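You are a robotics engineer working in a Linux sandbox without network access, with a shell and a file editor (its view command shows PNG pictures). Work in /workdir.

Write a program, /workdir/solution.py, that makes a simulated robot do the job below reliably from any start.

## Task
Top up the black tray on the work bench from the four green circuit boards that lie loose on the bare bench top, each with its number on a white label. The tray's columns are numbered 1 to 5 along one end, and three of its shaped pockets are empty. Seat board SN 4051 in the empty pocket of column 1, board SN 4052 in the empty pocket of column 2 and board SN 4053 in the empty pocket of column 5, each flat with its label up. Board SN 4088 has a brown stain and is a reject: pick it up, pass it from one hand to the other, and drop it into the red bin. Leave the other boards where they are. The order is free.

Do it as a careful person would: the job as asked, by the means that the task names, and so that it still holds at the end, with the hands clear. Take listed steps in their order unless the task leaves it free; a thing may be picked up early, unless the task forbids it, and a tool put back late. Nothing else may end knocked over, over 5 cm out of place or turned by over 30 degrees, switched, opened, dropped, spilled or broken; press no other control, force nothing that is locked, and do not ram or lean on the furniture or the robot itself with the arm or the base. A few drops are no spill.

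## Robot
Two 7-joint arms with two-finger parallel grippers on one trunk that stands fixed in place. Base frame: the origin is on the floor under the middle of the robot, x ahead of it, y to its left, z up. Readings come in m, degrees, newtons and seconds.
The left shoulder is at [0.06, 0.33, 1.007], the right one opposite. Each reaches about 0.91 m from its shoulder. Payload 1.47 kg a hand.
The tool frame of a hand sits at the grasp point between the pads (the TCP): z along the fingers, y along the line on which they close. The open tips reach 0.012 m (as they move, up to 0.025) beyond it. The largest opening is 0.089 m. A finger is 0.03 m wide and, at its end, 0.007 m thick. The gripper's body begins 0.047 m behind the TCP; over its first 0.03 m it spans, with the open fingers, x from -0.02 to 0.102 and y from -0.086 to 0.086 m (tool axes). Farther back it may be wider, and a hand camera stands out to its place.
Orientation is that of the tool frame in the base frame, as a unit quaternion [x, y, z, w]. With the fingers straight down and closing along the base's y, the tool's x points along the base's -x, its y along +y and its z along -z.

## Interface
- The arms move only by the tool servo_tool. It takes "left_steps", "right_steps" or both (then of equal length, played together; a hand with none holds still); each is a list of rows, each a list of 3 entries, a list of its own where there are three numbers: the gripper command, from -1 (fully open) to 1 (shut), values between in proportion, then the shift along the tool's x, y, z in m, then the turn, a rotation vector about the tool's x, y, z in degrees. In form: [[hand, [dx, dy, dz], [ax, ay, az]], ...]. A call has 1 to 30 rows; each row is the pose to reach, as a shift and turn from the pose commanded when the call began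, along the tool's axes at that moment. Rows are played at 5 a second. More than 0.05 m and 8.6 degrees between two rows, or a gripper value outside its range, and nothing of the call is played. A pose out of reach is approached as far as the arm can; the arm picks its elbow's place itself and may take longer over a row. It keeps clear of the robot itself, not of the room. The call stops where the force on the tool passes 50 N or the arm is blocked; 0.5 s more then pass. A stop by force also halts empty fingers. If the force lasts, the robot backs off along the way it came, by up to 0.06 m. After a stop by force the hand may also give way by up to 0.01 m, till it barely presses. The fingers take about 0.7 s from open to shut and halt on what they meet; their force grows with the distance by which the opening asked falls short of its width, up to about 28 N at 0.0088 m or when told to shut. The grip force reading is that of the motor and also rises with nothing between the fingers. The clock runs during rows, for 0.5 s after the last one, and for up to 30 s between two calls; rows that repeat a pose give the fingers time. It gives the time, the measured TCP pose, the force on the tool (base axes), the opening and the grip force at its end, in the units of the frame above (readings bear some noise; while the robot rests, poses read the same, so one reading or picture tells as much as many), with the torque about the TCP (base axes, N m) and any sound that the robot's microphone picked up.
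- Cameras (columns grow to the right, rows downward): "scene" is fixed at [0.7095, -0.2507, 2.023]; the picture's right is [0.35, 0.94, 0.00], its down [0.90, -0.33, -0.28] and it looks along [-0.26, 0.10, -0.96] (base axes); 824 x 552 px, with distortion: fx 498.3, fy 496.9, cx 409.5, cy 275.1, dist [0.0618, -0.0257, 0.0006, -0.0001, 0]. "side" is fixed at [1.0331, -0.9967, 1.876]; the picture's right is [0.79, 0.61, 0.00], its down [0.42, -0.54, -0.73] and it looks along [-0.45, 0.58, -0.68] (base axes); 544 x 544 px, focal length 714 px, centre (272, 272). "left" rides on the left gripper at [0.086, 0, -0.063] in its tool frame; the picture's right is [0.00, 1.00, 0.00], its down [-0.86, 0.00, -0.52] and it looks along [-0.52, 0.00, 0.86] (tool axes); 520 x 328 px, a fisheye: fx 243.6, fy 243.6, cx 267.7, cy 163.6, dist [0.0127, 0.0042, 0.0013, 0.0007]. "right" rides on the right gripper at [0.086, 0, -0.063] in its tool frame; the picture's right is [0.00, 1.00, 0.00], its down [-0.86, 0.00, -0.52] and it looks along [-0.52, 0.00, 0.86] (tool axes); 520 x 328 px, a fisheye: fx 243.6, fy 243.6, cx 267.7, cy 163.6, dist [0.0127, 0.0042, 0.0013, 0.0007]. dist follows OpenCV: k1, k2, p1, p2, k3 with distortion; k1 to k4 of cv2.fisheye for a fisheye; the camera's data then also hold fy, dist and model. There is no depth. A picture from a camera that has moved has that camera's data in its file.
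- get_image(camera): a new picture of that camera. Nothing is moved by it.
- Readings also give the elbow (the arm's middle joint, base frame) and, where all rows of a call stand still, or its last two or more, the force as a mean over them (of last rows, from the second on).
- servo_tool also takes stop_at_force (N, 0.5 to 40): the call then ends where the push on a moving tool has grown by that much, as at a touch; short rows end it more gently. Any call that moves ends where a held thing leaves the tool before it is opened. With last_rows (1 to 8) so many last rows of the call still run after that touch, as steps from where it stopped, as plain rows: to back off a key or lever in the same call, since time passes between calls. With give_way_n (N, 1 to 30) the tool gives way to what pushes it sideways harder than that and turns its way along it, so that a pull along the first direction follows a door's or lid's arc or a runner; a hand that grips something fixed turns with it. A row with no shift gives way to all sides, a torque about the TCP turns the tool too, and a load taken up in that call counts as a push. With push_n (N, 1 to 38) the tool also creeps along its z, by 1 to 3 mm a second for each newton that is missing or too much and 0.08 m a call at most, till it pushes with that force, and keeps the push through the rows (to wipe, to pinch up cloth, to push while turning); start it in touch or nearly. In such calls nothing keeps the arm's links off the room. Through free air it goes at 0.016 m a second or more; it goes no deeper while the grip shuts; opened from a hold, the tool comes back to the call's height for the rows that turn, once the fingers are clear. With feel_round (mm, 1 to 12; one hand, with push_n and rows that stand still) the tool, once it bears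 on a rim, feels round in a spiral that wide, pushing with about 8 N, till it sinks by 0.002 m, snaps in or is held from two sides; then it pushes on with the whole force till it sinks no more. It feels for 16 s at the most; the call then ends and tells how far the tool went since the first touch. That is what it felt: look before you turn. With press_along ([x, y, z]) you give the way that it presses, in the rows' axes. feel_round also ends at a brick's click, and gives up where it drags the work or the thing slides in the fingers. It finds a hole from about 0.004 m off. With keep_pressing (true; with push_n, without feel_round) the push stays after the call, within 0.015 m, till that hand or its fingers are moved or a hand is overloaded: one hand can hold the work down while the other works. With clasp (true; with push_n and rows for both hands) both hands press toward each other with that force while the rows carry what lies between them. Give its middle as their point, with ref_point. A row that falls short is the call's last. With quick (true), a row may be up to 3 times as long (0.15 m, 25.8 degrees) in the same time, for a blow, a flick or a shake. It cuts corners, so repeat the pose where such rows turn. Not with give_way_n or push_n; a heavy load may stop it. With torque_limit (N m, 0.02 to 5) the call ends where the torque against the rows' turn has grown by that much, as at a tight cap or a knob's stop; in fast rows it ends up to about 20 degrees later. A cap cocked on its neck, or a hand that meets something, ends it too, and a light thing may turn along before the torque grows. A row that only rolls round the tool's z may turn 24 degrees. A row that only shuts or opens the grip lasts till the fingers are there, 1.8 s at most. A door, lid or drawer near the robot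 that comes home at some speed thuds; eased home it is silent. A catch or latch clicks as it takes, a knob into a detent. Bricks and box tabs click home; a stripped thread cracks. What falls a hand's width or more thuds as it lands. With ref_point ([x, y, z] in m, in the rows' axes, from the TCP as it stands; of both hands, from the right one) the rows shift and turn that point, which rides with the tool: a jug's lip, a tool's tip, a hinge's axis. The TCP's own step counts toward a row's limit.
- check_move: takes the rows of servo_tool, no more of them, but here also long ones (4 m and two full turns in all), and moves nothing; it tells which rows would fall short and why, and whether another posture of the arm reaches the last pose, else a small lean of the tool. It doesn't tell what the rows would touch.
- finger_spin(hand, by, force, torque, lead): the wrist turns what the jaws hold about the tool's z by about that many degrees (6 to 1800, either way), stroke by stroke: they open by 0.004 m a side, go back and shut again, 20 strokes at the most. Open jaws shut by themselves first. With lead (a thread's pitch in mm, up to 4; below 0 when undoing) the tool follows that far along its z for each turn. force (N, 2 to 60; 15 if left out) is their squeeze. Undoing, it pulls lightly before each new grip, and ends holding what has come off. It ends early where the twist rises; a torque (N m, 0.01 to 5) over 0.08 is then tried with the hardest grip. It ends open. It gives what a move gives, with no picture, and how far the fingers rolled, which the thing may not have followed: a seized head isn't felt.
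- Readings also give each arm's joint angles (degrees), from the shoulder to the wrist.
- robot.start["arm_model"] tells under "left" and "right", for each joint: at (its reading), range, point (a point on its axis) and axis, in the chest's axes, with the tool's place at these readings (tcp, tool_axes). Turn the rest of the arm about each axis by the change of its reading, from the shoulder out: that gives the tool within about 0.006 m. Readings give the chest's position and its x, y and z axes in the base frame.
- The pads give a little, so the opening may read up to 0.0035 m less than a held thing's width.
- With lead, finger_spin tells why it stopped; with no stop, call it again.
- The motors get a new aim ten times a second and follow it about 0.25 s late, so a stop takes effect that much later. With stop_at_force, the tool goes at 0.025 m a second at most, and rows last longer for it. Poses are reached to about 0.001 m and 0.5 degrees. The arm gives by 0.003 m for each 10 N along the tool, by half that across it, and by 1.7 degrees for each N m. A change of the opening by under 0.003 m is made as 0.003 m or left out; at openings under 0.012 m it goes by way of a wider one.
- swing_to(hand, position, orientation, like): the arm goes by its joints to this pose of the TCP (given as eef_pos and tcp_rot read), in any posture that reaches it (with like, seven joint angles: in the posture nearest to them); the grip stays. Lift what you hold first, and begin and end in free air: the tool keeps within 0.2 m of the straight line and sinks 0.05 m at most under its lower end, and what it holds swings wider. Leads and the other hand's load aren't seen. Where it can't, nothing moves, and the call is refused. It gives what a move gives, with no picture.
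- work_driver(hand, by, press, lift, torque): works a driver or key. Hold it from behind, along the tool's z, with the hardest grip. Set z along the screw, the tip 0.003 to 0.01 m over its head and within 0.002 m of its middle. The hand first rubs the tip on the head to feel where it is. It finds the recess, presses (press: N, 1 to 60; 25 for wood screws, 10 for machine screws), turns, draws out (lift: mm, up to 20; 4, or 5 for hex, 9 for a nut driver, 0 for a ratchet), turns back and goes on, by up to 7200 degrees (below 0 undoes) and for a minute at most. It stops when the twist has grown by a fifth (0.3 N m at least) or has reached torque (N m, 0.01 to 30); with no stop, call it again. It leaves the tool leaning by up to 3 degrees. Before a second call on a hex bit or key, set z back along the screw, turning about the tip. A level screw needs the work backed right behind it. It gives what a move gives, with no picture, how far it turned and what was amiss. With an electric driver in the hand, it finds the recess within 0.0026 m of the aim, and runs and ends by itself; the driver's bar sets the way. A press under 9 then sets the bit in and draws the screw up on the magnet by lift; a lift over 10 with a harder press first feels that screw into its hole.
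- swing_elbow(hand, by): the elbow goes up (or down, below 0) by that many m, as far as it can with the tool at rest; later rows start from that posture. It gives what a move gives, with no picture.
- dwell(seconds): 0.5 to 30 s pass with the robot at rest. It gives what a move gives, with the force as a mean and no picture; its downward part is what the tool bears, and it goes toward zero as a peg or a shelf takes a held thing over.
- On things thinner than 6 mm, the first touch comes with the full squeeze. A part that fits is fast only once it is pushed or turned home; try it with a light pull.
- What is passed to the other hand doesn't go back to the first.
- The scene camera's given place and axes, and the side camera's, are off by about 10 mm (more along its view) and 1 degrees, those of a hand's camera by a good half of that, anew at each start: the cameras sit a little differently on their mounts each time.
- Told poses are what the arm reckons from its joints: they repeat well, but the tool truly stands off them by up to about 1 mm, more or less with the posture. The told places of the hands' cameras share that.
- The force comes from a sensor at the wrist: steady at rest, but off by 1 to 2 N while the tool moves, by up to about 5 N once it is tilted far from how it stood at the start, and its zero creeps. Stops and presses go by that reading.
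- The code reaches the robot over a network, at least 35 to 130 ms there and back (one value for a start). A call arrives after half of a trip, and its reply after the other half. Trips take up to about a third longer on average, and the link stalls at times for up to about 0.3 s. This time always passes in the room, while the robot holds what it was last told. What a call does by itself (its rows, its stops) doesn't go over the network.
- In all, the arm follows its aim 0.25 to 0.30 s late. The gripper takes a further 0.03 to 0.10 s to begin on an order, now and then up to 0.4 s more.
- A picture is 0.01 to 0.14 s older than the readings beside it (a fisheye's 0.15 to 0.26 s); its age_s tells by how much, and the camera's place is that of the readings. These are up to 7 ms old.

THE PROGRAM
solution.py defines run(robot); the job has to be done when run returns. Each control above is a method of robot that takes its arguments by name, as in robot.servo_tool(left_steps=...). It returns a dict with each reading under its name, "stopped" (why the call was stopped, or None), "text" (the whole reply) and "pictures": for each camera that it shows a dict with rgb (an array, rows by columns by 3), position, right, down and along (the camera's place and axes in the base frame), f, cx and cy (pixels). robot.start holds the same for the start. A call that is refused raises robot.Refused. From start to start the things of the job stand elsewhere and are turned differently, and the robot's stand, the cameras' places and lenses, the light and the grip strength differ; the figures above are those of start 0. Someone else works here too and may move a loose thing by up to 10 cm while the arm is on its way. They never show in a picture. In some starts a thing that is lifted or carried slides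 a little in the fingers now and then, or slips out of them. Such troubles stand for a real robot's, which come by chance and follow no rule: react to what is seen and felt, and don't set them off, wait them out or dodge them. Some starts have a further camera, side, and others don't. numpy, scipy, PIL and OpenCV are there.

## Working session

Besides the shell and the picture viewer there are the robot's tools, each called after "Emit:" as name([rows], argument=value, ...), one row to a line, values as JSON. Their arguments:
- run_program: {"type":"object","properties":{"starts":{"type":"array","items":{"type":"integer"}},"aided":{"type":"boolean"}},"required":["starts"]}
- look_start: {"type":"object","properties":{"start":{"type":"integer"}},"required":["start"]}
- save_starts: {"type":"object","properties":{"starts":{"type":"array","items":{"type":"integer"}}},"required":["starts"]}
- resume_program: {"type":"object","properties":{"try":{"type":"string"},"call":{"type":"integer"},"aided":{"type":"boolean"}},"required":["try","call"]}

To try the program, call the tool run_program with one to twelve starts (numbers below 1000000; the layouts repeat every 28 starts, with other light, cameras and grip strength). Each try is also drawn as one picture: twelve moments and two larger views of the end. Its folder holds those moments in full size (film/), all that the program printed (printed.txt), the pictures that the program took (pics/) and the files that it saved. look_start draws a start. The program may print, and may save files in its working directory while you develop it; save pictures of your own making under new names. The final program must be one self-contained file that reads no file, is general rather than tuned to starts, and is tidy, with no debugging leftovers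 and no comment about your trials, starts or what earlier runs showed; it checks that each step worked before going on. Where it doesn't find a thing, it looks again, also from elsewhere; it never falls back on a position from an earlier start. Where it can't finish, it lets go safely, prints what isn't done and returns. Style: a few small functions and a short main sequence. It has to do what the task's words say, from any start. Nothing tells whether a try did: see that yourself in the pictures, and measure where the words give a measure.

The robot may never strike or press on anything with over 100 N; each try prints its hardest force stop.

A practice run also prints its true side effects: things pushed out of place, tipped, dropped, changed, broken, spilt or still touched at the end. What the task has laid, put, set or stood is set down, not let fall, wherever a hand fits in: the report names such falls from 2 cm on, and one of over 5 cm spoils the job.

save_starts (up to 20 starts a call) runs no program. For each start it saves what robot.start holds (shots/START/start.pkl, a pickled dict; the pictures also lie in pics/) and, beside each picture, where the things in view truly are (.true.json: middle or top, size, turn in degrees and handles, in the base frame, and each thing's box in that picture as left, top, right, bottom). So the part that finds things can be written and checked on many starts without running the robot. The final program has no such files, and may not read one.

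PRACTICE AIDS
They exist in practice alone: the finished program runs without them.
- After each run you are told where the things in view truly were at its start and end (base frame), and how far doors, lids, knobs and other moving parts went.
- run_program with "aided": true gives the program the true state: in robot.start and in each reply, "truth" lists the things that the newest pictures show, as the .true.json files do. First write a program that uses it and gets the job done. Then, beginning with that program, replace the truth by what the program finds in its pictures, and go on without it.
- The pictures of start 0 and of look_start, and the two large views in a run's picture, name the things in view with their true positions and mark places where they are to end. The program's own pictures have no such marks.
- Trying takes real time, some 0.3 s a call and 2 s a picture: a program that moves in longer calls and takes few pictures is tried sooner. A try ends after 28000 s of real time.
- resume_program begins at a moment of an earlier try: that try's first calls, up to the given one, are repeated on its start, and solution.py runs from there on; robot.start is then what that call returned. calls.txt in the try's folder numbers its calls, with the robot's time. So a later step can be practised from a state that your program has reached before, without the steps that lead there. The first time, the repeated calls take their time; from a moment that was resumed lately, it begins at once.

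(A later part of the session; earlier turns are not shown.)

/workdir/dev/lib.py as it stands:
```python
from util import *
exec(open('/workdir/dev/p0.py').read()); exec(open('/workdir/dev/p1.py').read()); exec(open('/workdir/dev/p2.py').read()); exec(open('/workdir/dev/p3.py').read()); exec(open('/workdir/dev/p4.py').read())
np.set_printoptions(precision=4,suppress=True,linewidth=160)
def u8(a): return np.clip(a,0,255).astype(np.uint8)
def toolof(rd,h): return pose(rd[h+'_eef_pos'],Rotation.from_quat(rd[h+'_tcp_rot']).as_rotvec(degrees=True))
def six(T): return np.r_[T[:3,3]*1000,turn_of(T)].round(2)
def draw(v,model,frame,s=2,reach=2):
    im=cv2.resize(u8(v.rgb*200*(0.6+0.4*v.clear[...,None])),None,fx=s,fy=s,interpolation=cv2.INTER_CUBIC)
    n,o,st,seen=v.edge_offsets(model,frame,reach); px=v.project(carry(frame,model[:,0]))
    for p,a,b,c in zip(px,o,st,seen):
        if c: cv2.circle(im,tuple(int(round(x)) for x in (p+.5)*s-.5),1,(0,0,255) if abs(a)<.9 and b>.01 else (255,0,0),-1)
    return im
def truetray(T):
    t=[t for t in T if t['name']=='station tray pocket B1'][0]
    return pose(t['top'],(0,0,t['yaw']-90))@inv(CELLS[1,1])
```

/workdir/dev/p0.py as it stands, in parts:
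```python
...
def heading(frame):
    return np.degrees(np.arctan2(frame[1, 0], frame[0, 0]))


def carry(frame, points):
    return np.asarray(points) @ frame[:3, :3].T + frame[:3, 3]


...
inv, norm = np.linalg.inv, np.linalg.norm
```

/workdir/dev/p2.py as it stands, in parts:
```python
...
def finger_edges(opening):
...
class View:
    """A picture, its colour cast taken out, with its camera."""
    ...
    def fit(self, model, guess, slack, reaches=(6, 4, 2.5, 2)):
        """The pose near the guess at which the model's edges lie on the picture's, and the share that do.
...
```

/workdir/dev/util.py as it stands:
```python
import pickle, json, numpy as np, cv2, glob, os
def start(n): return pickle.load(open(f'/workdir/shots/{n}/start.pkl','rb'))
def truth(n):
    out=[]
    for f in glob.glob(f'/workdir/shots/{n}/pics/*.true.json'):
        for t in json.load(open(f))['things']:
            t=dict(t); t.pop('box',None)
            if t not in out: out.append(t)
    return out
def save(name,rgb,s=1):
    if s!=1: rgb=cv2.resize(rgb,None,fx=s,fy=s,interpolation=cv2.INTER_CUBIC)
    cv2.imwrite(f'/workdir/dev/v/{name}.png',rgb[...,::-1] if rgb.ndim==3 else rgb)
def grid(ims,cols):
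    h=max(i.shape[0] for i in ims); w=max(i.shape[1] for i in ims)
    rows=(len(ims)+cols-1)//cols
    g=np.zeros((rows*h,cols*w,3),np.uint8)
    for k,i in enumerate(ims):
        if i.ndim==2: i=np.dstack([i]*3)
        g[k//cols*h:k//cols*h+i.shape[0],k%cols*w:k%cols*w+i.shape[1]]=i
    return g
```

View /workdir/runs/007_start13/film.png

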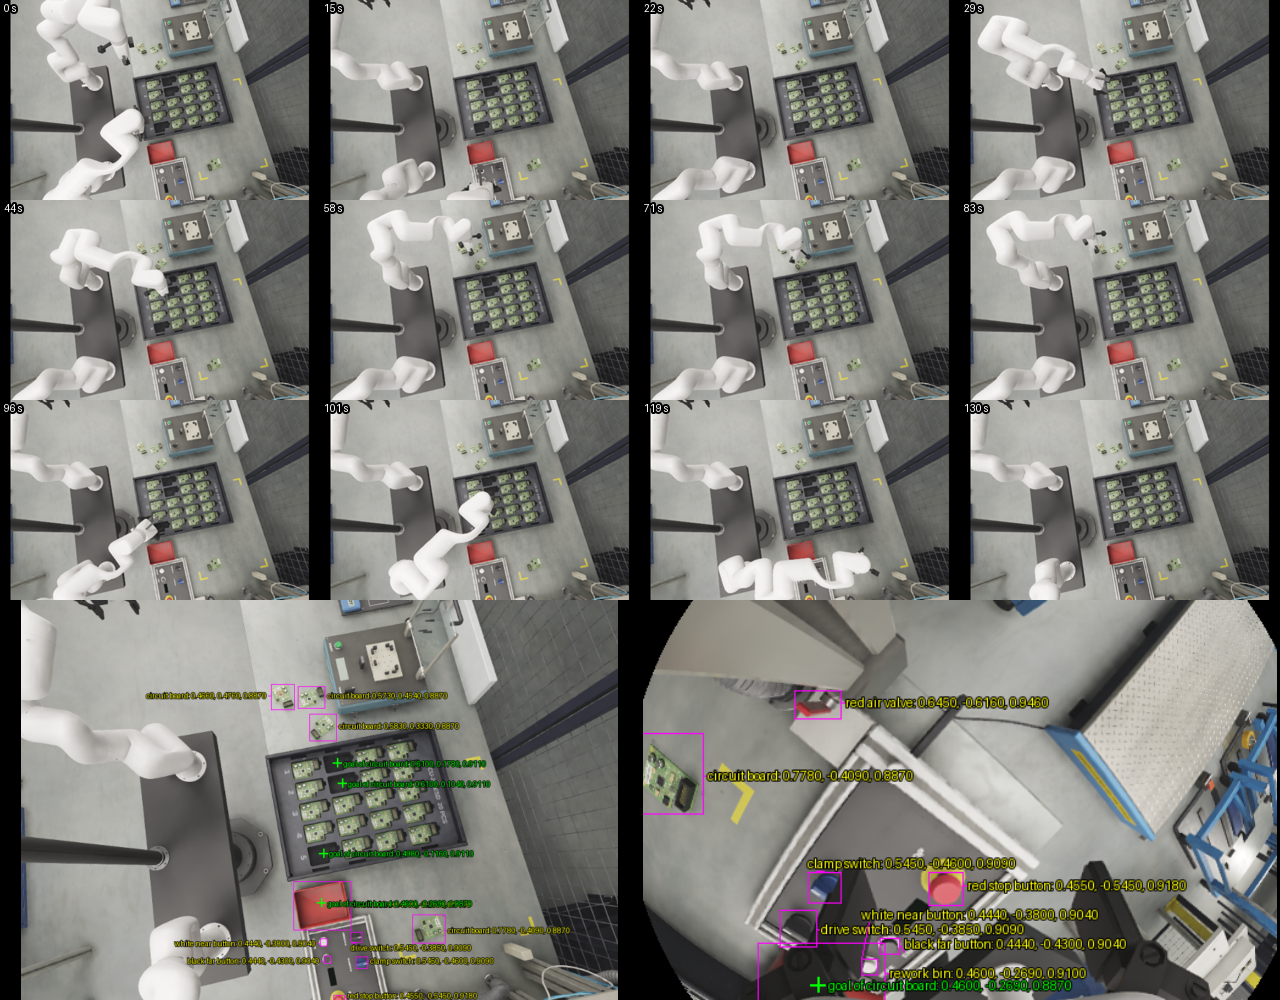

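```bash
cd /workdir/dev; cat > t_list2.py <<'E'
from lib import *
for n in range(28):
    T=truth(n); s=start(n); F=truetray(T)
    d={}
    for t in T:
        p=t.get('middle',t.get('top'))
        if t['name'] in('red air valve','white clamp pad','red stop button'): d[t['name'][:9]]=np.round(p,3).tolist()
    loose=[np.round(t.get('middle',t.get('top'))[:2],2).tolist() for t in T if 'circuit' in t['name'] and t.get('middle',t.get('top'))[2]<0.9]
    print(n,'side' in s['pictures'],F[:2,3].round(2),round(heading(F)),d,[l for l in loose if l[1]<0])
print(sorted({t['name'] for n in range(28) for t in truth(n)}))
E
python t_list2.py; ls ../shots/13/pics
```

```text
000_left.json
000_left.png
000_left.true.json
000_right.json
000_right.png
000_right.true.json
000_scene.json
000_scene.png
000_scene.true.json
000_side.json
000_side.png
000_side.true.jsonTraceback (most recent call last):
  File "/workdir/dev/t_list2.py", line 8, in <module>
    loose=[np.round(t.get('middle',t.get('top'))[:2],2).tolist() for t in T if 'circuit' in t['name'] and t.get('middle',t.get('top'))[2]<0.9]
                                                                                                          ~~~~~~~~~~~~~~~~~~~~~~~~~~~~^^^
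TypeError: 'NoneType' object is not subscriptable
```

View /workdir/start0/pics/000_scene.png

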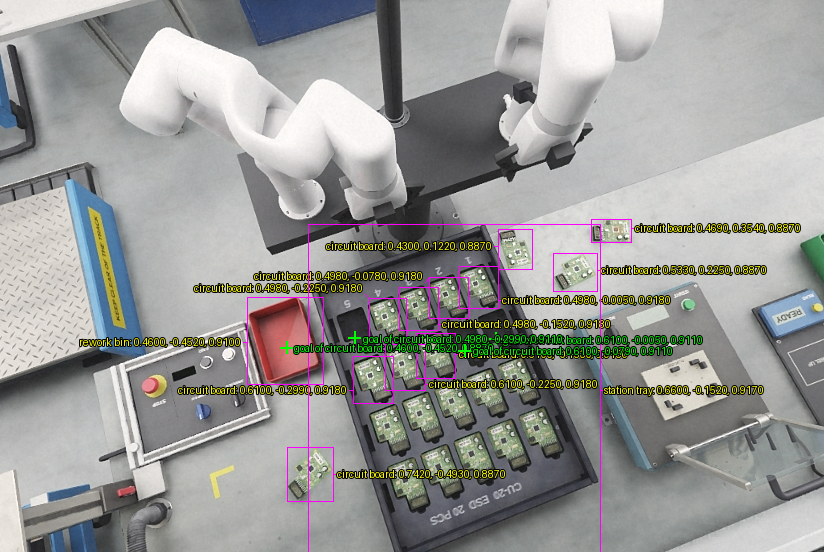

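```bash
cd /workdir/dev; cat > t_list2.py <<'E'
from lib import *
def P(t): return t.get('middle') or t.get('top') or t.get('at') or t.get('position')
for n in range(28):
    T=truth(n); s=start(n); F=truetray(T)
    d={}
    for t in T:
        p=P(t)
        if t['name'] in('red air valve','white clamp pad','red stop button'): d[t['name'][:9]]=(carry(inv(F),p)).round(3).tolist()
    loose=[carry(inv(F),P(t))[:2].round(2).tolist() for t in T if 'circuit' in t['name'] and P(t) and P(t)[2]<0.9 and 'goal' not in t['name']]
    print(n,'side' in s['pictures'],F[:2,3].round(2),round(heading(F)),d,loose)
print(sorted({t['name'] for n in range(28) for t in truth(n)}))
E
python t_list2.py
```

```text
0 True [ 0.67 -0.15] -180 {} []
1 True [ 0.69 -0.06] -180 {} []
2 True [ 0.67 -0.1 ] -180 {} []
3 True [ 0.67 -0.06] -180 {} []
4 True [ 0.72 -0.11] -180 {} []
5 True [ 0.62 -0.15] -179 {} []
6 True [ 0.67 -0.18] -180 {} []
7 True [ 0.67 -0.11] -180 {} []
8 True [ 0.67 -0.14] -180 {} []
9 True [ 0.67 -0.15] -180 {} []
10 True [ 0.67 -0.07] -180 {} []
11 True [ 0.72 -0.12] -180 {} []
12 True [ 0.67 -0.15] -180 {} []
13 True [0.67 0.03] -180 {} []
14 True [ 0.67 -0.05] -180 {} []
15 True [ 0.67 -0.22] -180 {} []
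16 True [ 0.67 -0.14] -180 {} []
17 True [ 0.67 -0.08] -180 {} []
18 True [ 0.72 -0.14] -180 {} []
19 True [ 0.67 -0.22] -180 {} []
20 True [0.54 0.4 ] -135 {} []
21 True [ 0.67 -0.02] -180 {} []
22 True [ 0.67 -0.16] -180 {} []
23 True [ 0.72 -0.08] -180 {} []
24 True [ 0.67 -0.05] -180 {} []
25 True [ 0.67 -0.11] -180 {} []
26 True [ 0.67 -0.1 ] -180 {} []
27 True [ 0.72 -0.16] -180 {} []
['circuit board', 'rework bin', 'station tray', 'station tray pocket A5', 'station tray pocket B1', 'station tray pocket B2', 'tester power switch', 'white near button']
```

```bash
cd /workdir/dev; cat > t_s.py <<'E'
from lib import *
ims=[start(n)['pictures']['side']['rgb'] for n in range(28) if 'side' in start(n)['pictures']]
print([n for n in range(28) if 'side' in start(n)['pictures']])
save('a',grid(ims[:9],3))
E
python t_s.py
```

```text
[0, 1, 2, 3, 4, 5, 6, 7, 8, 9, 10, 11, 12, 13, 14, 15, 16, 17, 18, 19, 20, 21, 22, 23, 24, 25, 26, 27]
```

View /workdir/dev/v/a.png

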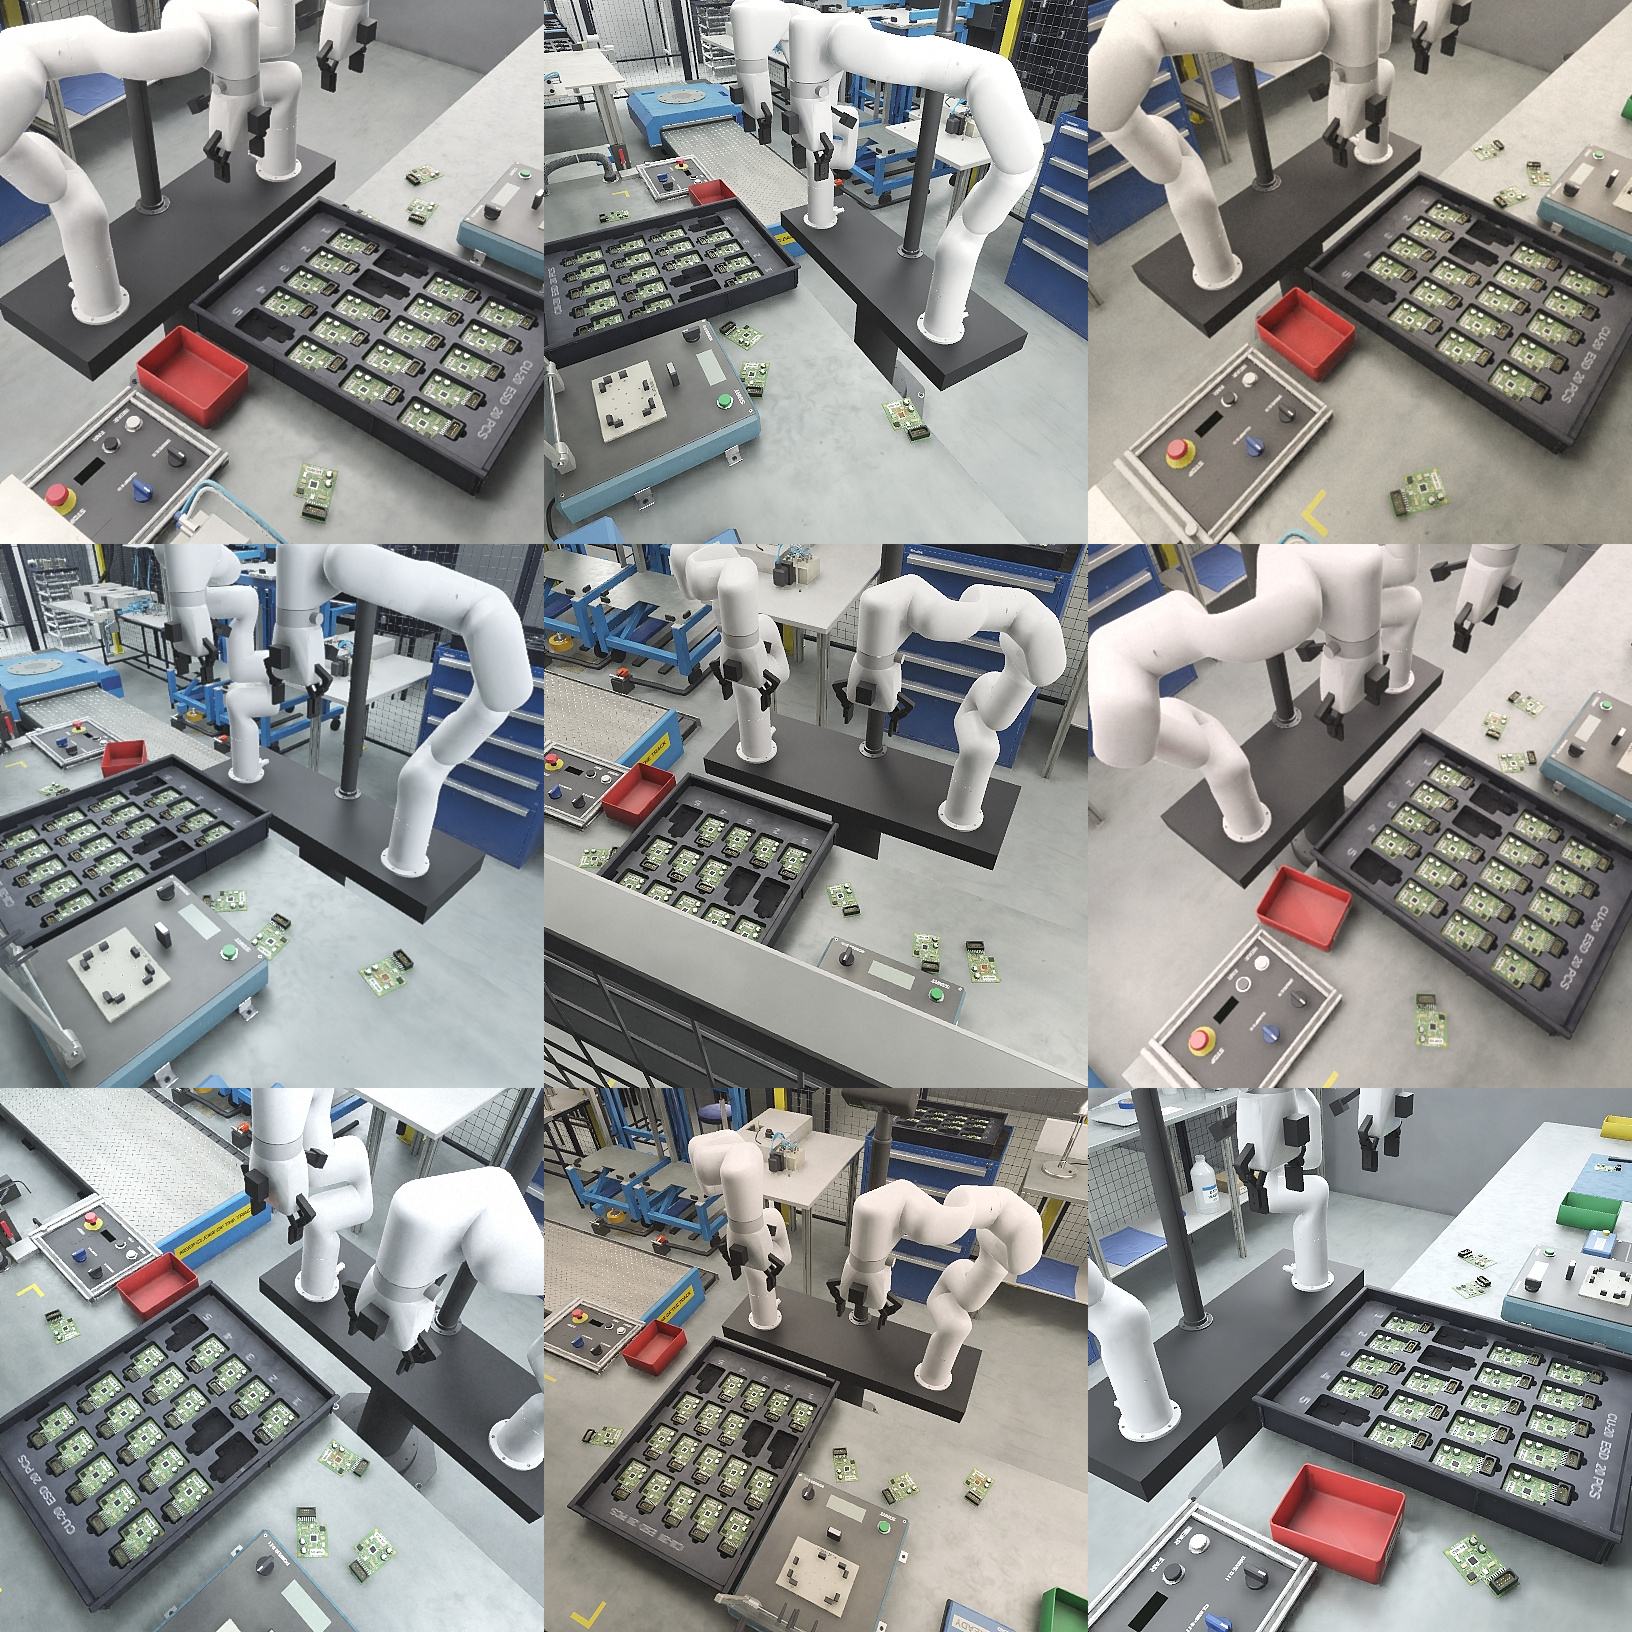

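```bash
cd /workdir/dev; cat t_v.py; python - <<'E'
from lib import *
print(truth(13)[:3])
L=pickle.load(open('/workdir/runs/007_start13/log.pkl','rb')) if os.path.exists('/workdir/runs/007_start13/log.pkl') else None
print([(l[0],l[1]) for l in L])
E
ls ../runs/007_start13/film ../runs/007_start13/pics
```

```text
from lib import *
import sys
L=pickle.load(open(f'/workdir/runs/{sys.argv[1]}/log.pkl','rb'))
save('g',grid([l[2]['rgb'] for l in L if l[0] in sys.argv[2:]],3))
[{'name': 'circuit board', 'centre': [0.466, 0.476, 0.887], 'size': [0.058, 0.092, 0.014], 'yaw': -171.0, 'tilt': 0, 'foot_top_z': [0.88, 0.893]}, {'name': 'rework bin', 'centre': [0.46, -0.269, 0.91], 'size': [0.16, 0.115, 0.06], 'yaw': 180.0, 'tilt': 0, 'foot_top_z': [0.88, 0.94]}, {'name': 'circuit board', 'centre': [0.573, 0.454, 0.887], 'size': [0.058, 0.092, 0.014], 'yaw': -85.0, 'tilt': 0, 'foot_top_z': [0.88, 0.893]}]
[('park', 'left'), ('park', 'right'), ('scene', 'scene'), ('tray', 'left'), ('tray', 'left'), ('tray', 'left'), ('tray', 'left'), ('label', 'left'), ('label', 'left'), ('label', 'left'), ('label', 'left'), ('label', 'left'), ('label', 'left'), ('tray', 'right'), ('tray', 'right'), ('tray', 'right'), ('tray', 'right'), ('label', 'right'), ('label', 'right')]
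../runs/007_start13/film:
00_0s.png
01_15s.png
02_22s.png
03_29s.png
04_44s.png
05_58s.png
06_71s.png
07_83s.png
08_96s.png
09_101s.png
10_119s.png
11_130s.png

../runs/007_start13/pics:
000_left.json
000_left.png
000_right.json
000_right.png
000_scene.json
000_scene.png
000_side.json
000_side.png
008_left.json
008_left.png
017_right.json
017_right.png
018_scene.json
018_scene.png
024_left.json
024_left.png
027_left.json
027_left.png
034_left.json
034_left.png
037_left.json
037_left.png
044_left.json
044_left.png
046_left.json
046_left.png
054_left.json
054_left.png
056_left.json
056_left.png
064_left.json
064_left.png
066_left.json
066_left.png
076_right.json
076_right.png
079_right.json
079_right.png
086_right.json
086_right.png
089_right.json
089_right.png
094_right.json
094_right.png
096_right.json
096_right.png
```

```bash
cd /workdir/dev; python - <<'E'
from lib import *
ims=[]
for n in (3,11,13,16,17,20):
    L=pickle.load(open(f'/workdir/runs/007_start{n}/log.pkl','rb'))
    ims+= [l[2]['rgb'] for l in L if l[0]=='scene']
save('a',grid(ims,2))
for n in range(28):
    T=truth(n); F=truetray(T)
    print(n,F[:2,3].round(2),[carry(inv(F),t['centre'])[:2].round(2).tolist() for t in T if t['name']=='circuit board' and t['centre'][2]<0.9], [carry(inv(F),t['centre'])[:2].round(2).tolist() for t in T if t['name']=='rework bin'])
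E
```

```text
0 [ 0.67 -0.15] [[0.2, -0.51], [0.13, -0.38], [0.24, -0.27], [-0.08, 0.34]] [[0.21, 0.3]]
1 [ 0.69 -0.06] [[0.28, -0.64], [0.1, -0.28], [0.07, -0.42], [-0.05, 0.41]] [[0.24, 0.3]]
2 [ 0.67 -0.1 ] [[0.08, -0.47], [0.1, -0.34], [0.24, -0.48], [-0.13, 0.4]] [[0.21, 0.3]]
3 [ 0.67 -0.06] [[0.18, -0.62], [0.09, -0.43], [0.08, -0.3], [-0.0, 0.36]] [[0.21, 0.34]]
4 [ 0.72 -0.11] [[0.13, -0.61], [0.1, -0.5], [0.15, -0.29], [0.01, 0.28]] [[0.21, 0.3]]
5 [ 0.62 -0.15] [[0.18, -0.39], [0.14, -0.51], [0.07, -0.32], [-0.08, 0.31]] [[0.24, 0.3]]
6 [ 0.67 -0.18] [[0.23, -0.3], [0.13, -0.45], [0.08, -0.35], [-0.02, 0.39]] [[0.21, 0.3]]
7 [ 0.67 -0.11] [[0.19, -0.62], [0.1, -0.45], [0.11, -0.31], [-0.09, 0.32]] [[0.21, 0.37]]
8 [ 0.67 -0.14] [[0.15, -0.57], [0.06, -0.28], [0.11, -0.42], [-0.13, 0.28]] [[0.07, 0.32]]
9 [ 0.67 -0.15] [[0.22, -0.6], [0.14, -0.46], [0.18, -0.29], [-0.15, 0.33]] [[0.21, 0.3]]
10 [ 0.67 -0.07] [[0.12, -0.5], [0.1, -0.35], [0.24, -0.45], [-0.14, 0.28]] [[0.22, 0.32]]
11 [ 0.72 -0.12] [[0.25, -0.31], [0.06, -0.5], [0.07, -0.33], [-0.08, 0.28]] [[0.09, 0.37]]
12 [ 0.67 -0.15] [[0.23, -0.59], [0.13, -0.43], [0.24, -0.42], [-0.06, 0.32]] [[0.17, 0.29]]
13 [0.67 0.03] [[0.2, -0.44], [0.09, -0.42], [0.08, -0.3], [-0.11, 0.44]] [[0.21, 0.3]]
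14 [ 0.67 -0.05] [[0.23, -0.62], [0.08, -0.38], [0.18, -0.3], [-0.09, 0.42]] [[0.12, 0.4]]
15 [ 0.67 -0.22] [[0.13, -0.54], [0.09, -0.41], [0.24, -0.28], [-0.01, 0.36]] [[0.21, 0.3]]
16 [ 0.67 -0.14] [[0.14, -0.54], [0.13, -0.38], [0.2, -0.27], [0.01, 0.53]] [[0.13, 0.31]]
17 [ 0.67 -0.08] [[0.18, -0.59], [0.12, -0.44], [0.07, -0.28], [-0.01, 0.28]] [[0.16, 0.35]]
18 [ 0.72 -0.14] [[0.21, -0.62], [0.11, -0.31], [0.22, -0.48], [-0.03, 0.33]] [[0.21, 0.3]]
19 [ 0.67 -0.22] [[0.15, -0.48], [0.07, -0.31], [0.19, -0.31], [-0.11, 0.38]] [[0.21, 0.3]]
20 [0.54 0.4 ] [[0.18, -0.38], [0.05, -0.39], [0.25, -0.28], [-0.17, 0.34]] [[0.2, 0.3]]
21 [ 0.67 -0.02] [[0.11, -0.61], [0.07, -0.38], [0.23, -0.29], [-0.11, 0.29]] [[0.14, 0.36]]
22 [ 0.67 -0.16] [[0.23, -0.49], [0.11, -0.35], [0.23, -0.3], [-0.11, 0.41]] [[0.19, 0.29]]
23 [ 0.72 -0.08] [[0.25, -0.48], [0.07, -0.34], [0.18, -0.3], [-0.08, 0.33]] [[0.2, 0.33]]
24 [ 0.67 -0.05] [[0.22, -0.52], [0.09, -0.42], [0.15, -0.26], [-0.07, 0.38]] [[0.22, 0.35]]
25 [ 0.67 -0.11] [[0.03, -0.54], [0.15, -0.28], [0.25, -0.28], [-0.0, 0.42]] [[0.16, 0.38]]
26 [ 0.67 -0.1 ] [[0.18, -0.6], [0.1, -0.39], [0.22, -0.38], [-0.11, 0.37]] [[0.21, 0.3]]
27 [ 0.72 -0.16] [[0.25, -0.56], [0.09, -0.41], [0.23, -0.43], [-0.11, 0.34]] [[0.22, 0.29]]
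```

View /workdir/dev/v/a.png

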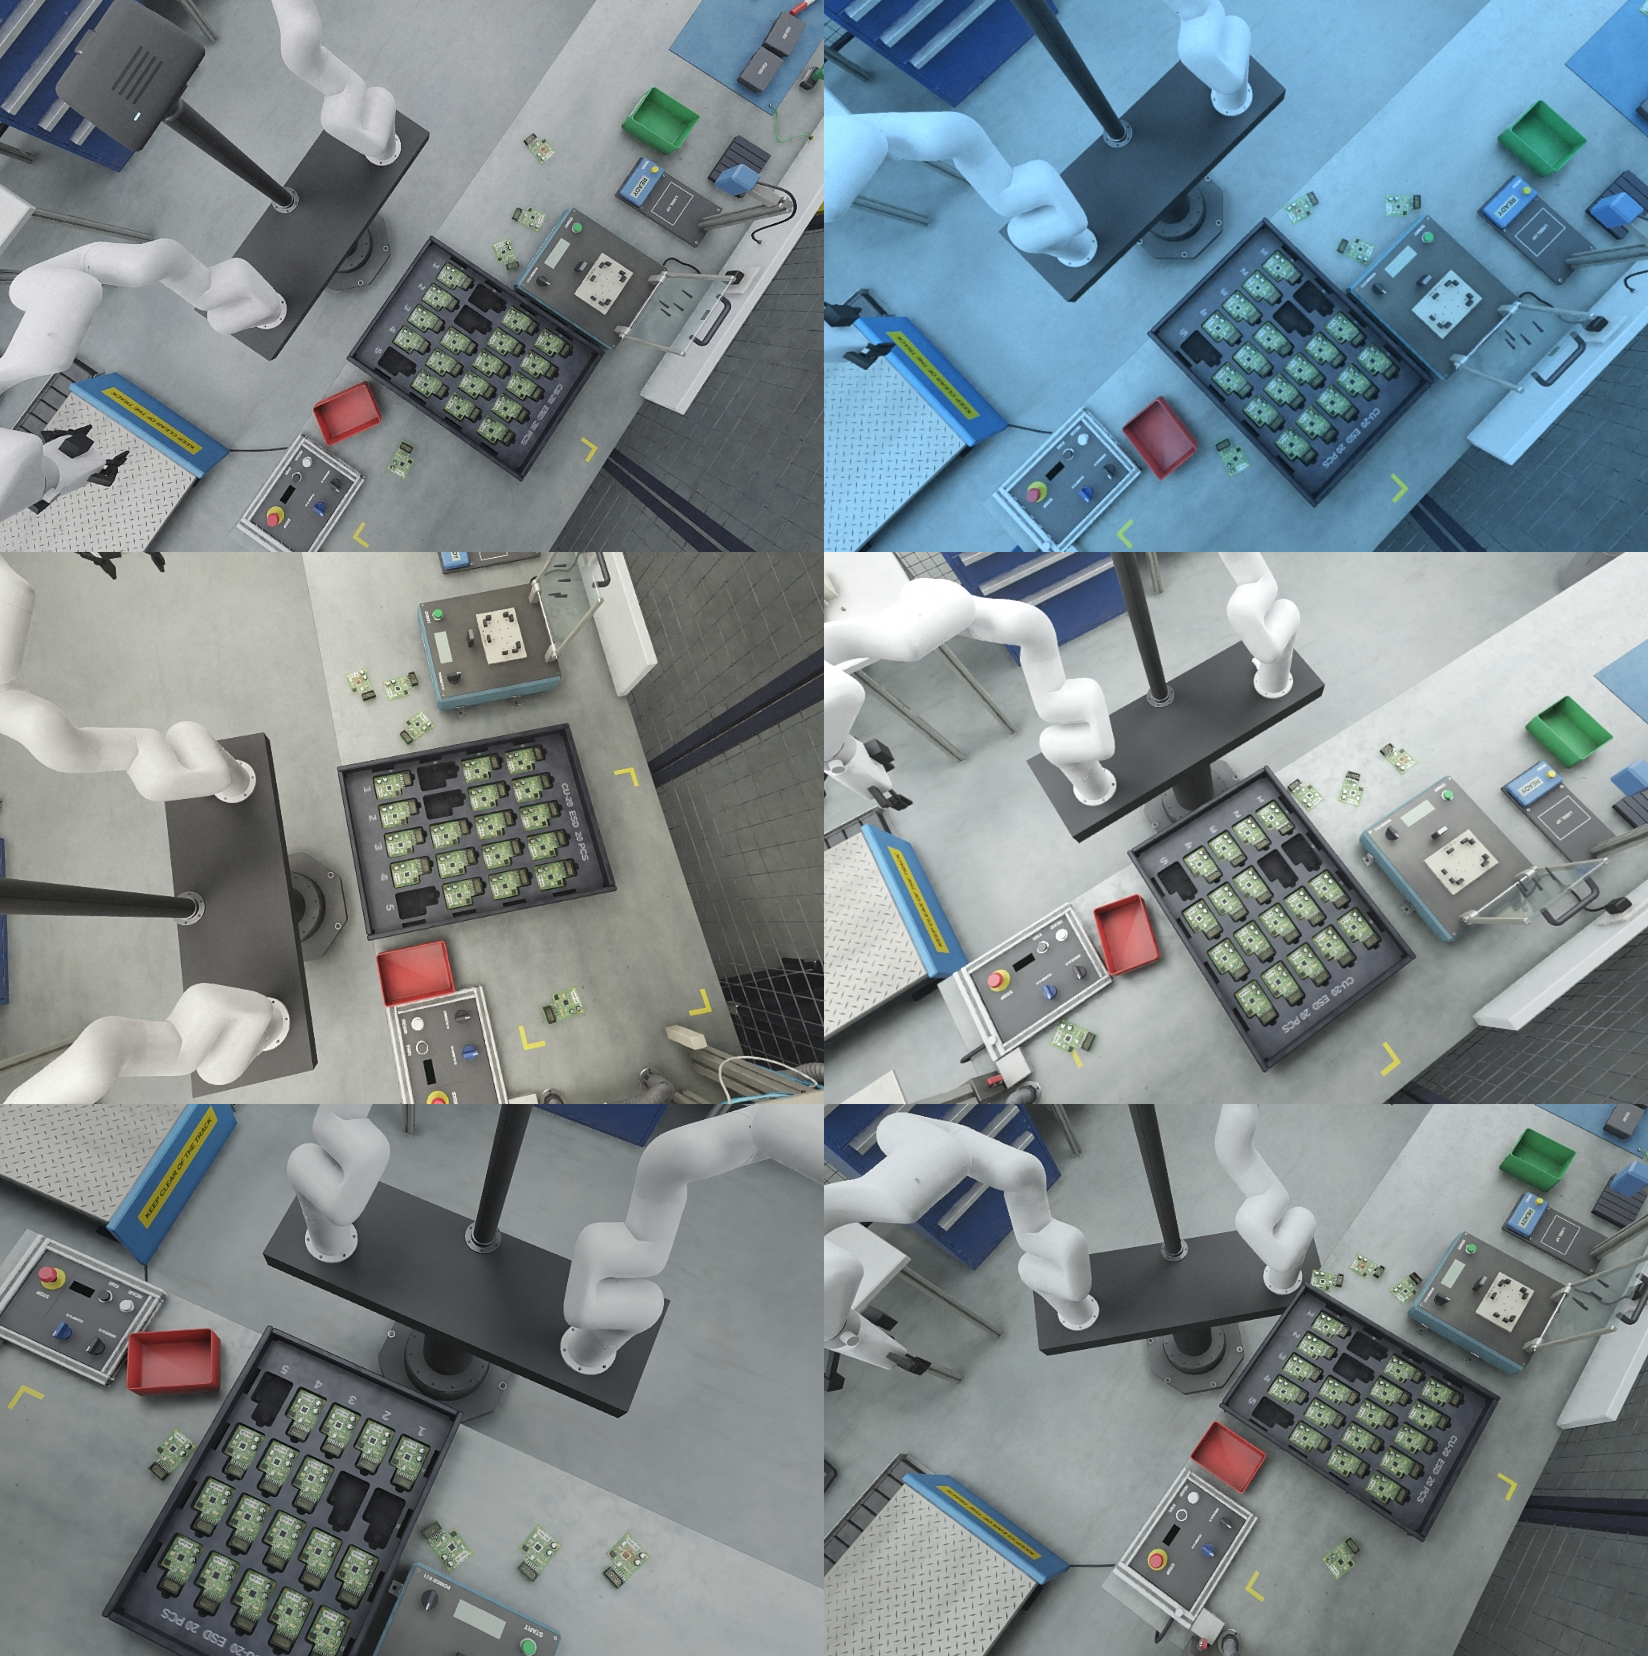

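```bash
cd /workdir/dev; cat he.py; cat t_fing.py
```

```text
from lib import *
from scipy.optimize import least_squares
def handeye(L,h,verbose=True):
    obs=[]
    for tag,cam,pic,rd,tr in L:
        if tag!='tray' or cam!=h: continue
        v=View(pic); T=toolof(rd,h); v.hide(T,hand_blocks(rd[h+'_opening'])[:4])
        TF=truetray(tr) if any('B1' in t['name'] and 'pocket' in t['name'] for t in tr) else TF0(L)
        F,sh=fit_tray(v,TF,[k for k in CELLS if k not in((0,5),(1,1),(1,2))])
        if verbose: print(h,'fit',six(inv(TF)@F),round(sh,2))
        if sh>0.35: obs.append((v,F))
    def res(p):
        M=pose(p[:3]/1e3,p[3:6]); X=TF@pose(p[6:9]/1e3,p[9:]); out=[]
        for v,F in obs:
            pts=TRAY_EDGES[:,0]; ok=v.sees(carry(F,pts)); a=v.project(carry(F,pts[ok]))
            b=v.project(carry(v.camera@inv(M)@inv(v.camera)@X,pts[ok])); out.append((a-b).ravel()/np.sqrt(ok.sum())*4)
        return np.concatenate(out+[p[6:]/[1,1,.5,.5,.5,.5]*.5])
    r=least_squares(res,np.zeros(12)); 
    if verbose: print(h,'mount',r.x[:6].round(2),'tray',r.x[6:].round(2),round(r.cost,2))
    return pose(r.x[:3]/1e3,r.x[3:6])
def TF0(L):
    for l in L:
        if l[4] and any(t['name']=='station tray pocket B1' for t in l[4]): return truetray(l[4])
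if __name__=='__main__':
    import sys
    for run in sys.argv[1:]:
        L=pickle.load(open(f'/workdir/runs/{run}/log.pkl','rb'))
        pickle.dump({h:handeye(L,h) for h in('left','right')},open(f'/workdir/runs/{run}/mount.pkl','wb'))
from lib import *
L=pickle.load(open('/workdir/runs/006_start0/log.pkl','rb')); M=pickle.load(open('/workdir/runs/006_start0/mount.pkl','rb'))
ims=[]
for k,(tag,cam,pic,rd,tr) in enumerate(L):
    if cam=='scene': continue
    v=View(pic); T=toolof(rd,cam); mod=finger_edges(rd[cam+'_opening'])
    F,sh=v.fit(mod,T,[6,6,6,.3,.3,.6],(20,12,6,3,2))
    m=inv(v.camera)@T@inv(F)@v.camera
    print(tag,cam,rd[cam+'_opening'],six(m),round(sh,2),'tip err',((carry(inv(T)@v.camera@M[cam]@inv(v.camera)@F,(0,0,.02))-(0,0,.02))*1e3).round(1))
    if tag=='label' and len(ims)<4 and (cam=='right' or len(ims)<2):
        v=View(pic,M[cam]); v.rgb=v.rgb.clip(0)**.6; ims.append(draw(v,mod,T,4)[740:1312,560:1660])
save('g',grid(ims,2))
```

```bash
cd /workdir/dev; python he.py 007_start3 007_start11 007_start13 007_start16 007_start17 007_start20 | grep -v ' fit '; cat > t_fing2.py <<'E'
from lib import *
import sys
for run in sys.argv[1:]:
  L=pickle.load(open(f'/workdir/runs/{run}/log.pkl','rb')); M=pickle.load(open(f'/workdir/runs/{run}/mount.pkl','rb'))
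  for h in ('left','right'):
    R=[]
    for k,(tag,cam,pic,rd,tr) in enumerate(L):
        if cam!=h: continue
        v=View(pic); T=toolof(rd,cam); mod=finger_edges(rd[cam+'_opening'])
        F,sh=v.fit(mod,T,[6,6,6,.3,.3,.6],(20,12,6,3,2))
        R.append((tag,round(sh,2),((carry(inv(T)@v.camera@M[cam]@inv(v.camera)@F,(0,0,.02))-(0,0,.02))*1e3).round(1)))
    print(run,h,' '.join(f'{t[0]}{s}{e}' for t,s,e in R if s>.6 or t=='park'))
E
python t_fing2.py 006_start0 007_start3 007_start11 007_start13 007_start16 007_start17 007_start20
```

```text
left mount [ 7.22  3.03  4.16 -0.31  0.07  0.28] tray [ 0.61  0.34  0.47 -0.13  0.03 -0.38] 9.64
right mount [-3.87  1.88  6.44 -0.42  0.03  0.24] tray [-0.63 -0.63  0.6   0.11  0.12  0.24] 1.6
left mount [ 2.15 -2.5   6.54 -0.05  0.59 -0.18] tray [ 0.45  1.13  0.81 -0.05 -0.08 -0.13] 6.81
right mount [ 3.32 -1.4  -2.16  0.34 -0.7   0.62] tray [ 1.31 -0.48  0.45  0.09 -0.06  0.04] 2.04
left mount [-7.02 -0.39  8.73  0.6  -0.44  0.34] tray [ 0.05 -0.79 -0.99 -0.23 -0.01 -0.23] 7.42
right mount [ -1.36  -2.29 -11.54  -0.09  -0.15   0.51] tray [0.34 0.96 1.37 0.08 0.03 0.07] 1.74
left mount [-0.32  3.22  4.25  0.28  0.84  0.17] tray [-1.14  1.51  0.84 -0.06  0.09 -0.19] 19.73
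right mount [-5.72  3.07 -5.49 -0.53  0.62 -1.06] tray [ 1.9  -2.41  0.32  0.6   0.19  1.18] 16.02
left mount [-2.81 -0.42  5.71 -0.36 -0.06  1.04] tray [-1.78  1.89  1.86 -0.08 -0.15 -0.79] 276.71
right mount [-0.71 -0.94 -2.29  0.03  0.24  0.15] tray [ 0.87 -0.2   1.11  0.09  0.11 -0.04] 1.79
left mount [-0.42 -2.63 -0.02 -0.23  0.42 -0.52] tray [-0.1   0.68  0.75 -0.04  0.16 -0.15] 5.12
right mount [-4.18 -3.5  -3.71  0.33 -0.55  0.17] tray [ 0.  0. -0.  0. -0.  0.] 0.0
006_start0 left p0.85[ 0.3  1.7 -3.5] t0.73[-0.2 -0.1 -3.7] l0.8[ 0.1  0.  -3.3] l0.9[ 0.2 -0.2 -3.6] l0.69[-0.4 -0.  -3.4] l0.94[-0.4  0.1 -3.7] l0.96[ 0.2 -0.3 -3.6] l0.89[ 0.1 -0.3 -3.8]
006_start0 right p1.0[ 1.   0.1 -3.1] t0.64[ 0.2  1.4 -2.5] l0.93[ 0.7  1.6 -3.3] l1.0[ 0.3  1.6 -3.3]
007_start3 left p0.92[ 0.8 -0.2 -3.3] t0.75[ 0.2 -0.2 -3.1] l0.81[-0.1 -0.4 -3.3] l0.94[-0.2 -0.5 -3. ] l1.0[ 0.  -0.6 -3.3] l1.0[-0.  -0.6 -3.1] l1.0[ 0.2 -0.9 -3.1] l0.96[ 0.3 -0.7 -3.1]
007_start3 right p0.93[ 0.7 -0.3 -3. ] t0.61[ 0.3 -0.6 -2.4] l0.85[ 0.4  0.7 -3.6] l0.83[ 0.6  0.9 -3.4]
007_start11 left p0.9[ 0.  -0.1 -3.3] t0.74[ 1.1  0.7 -2.6] t0.67[-0.  -0.1 -3.2] l1.0[ 0.4  0.  -3.3] l0.96[ 0.5  0.5 -3.1] l0.68[ 0.8  0.5 -3.2] l0.89[ 0.7  0.2 -3.3] l0.97[ 0.8  0.6 -3. ] l0.93[ 0.8  0.6 -3.6]
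007_start11 right p0.9[ 0.2  0.8 -3. ] t0.66[-0.5  0.2 -3.1] l1.0[ 0.4 -0.7 -3.3] l1.0[ 0.6 -0.3 -3.3]
007_start13 left p0.91[ 1.7  0.2 -3.1] l1.0[ 1.4 -1.  -3.1] l0.98[ 1.4 -0.7 -2.9] l0.96[ 0.4 -1.  -2.8] l1.0[ 0.2 -1.1 -2.7] l0.96[ 1.4 -0.8 -3. ] l0.92[ 1.4 -0.8 -2.8]
007_start13 right p1.0[ 1.4  0.3 -4.2] t0.71[-0.6 -0.3 -4.4] t0.62[ 0.6  1.1 -4.2] l0.99[ 1.4  0.8 -4.2] l1.0[ 1.1  0.9 -4.2]
007_start16 left p0.96[-0.   0.3 -3. ] t0.65[ 1.1  0.5 -2.1] l0.95[ 1.1  0.3 -2.9] l0.94[ 1.   0.5 -2.7] l1.0[ 1.1  0.9 -3. ] l1.0[ 0.8  0.7 -3.1] l0.74[ 1.  -0.1 -2.6] l0.68[ 1.4  0.5 -3. ]
007_start16 right p0.92[-0.6  1.2 -3.3] t0.62[-0.2  0.2 -3.3] l0.98[ 0.2  1.1 -3.9] l0.98[-0.2  1.3 -4. ]
007_start17 left p0.94[ 1.7 -0.2 -5. ] t0.8[ 1.7 -1.3 -4.8] l1.0[ 2.6 -0.4 -5.1] l0.83[ 3.  -0.4 -4.1] l0.96[ 2.7 -0.7 -5. ] l0.98[ 2.5 -0.2 -5. ] l0.94[ 2.6 -0.  -5. ] l0.92[ 2.6 -0.3 -4.9]
007_start17 right p0.98[ 0.1  0.8 -2.9] t0.74[-0.2  1.1 -2.9] l1.0[ 1.4  0.1 -3.1] l1.0[ 1.3 -0.1 -3.1]
007_start20 left p0.78[ 1.3 -0.5 -2.1] l0.94[ 0.  -0.6 -2.1] l0.98[-0.2 -0.8 -2. ] l1.0[ 0.3 -0.4 -2.7] l1.0[ 0.3 -0.4 -2.4] l0.72[-0.7 -0.8 -1.7] l0.98[-0.3 -0.4 -2.3] l1.0[ 0.2  0.5 -2.5] l1.0[ 0.2  0.5 -2.2]
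007_start20 right p0.98[-0.3 -1.  -3.7] t0.69[ 0.1  0.2 -3. ]
```

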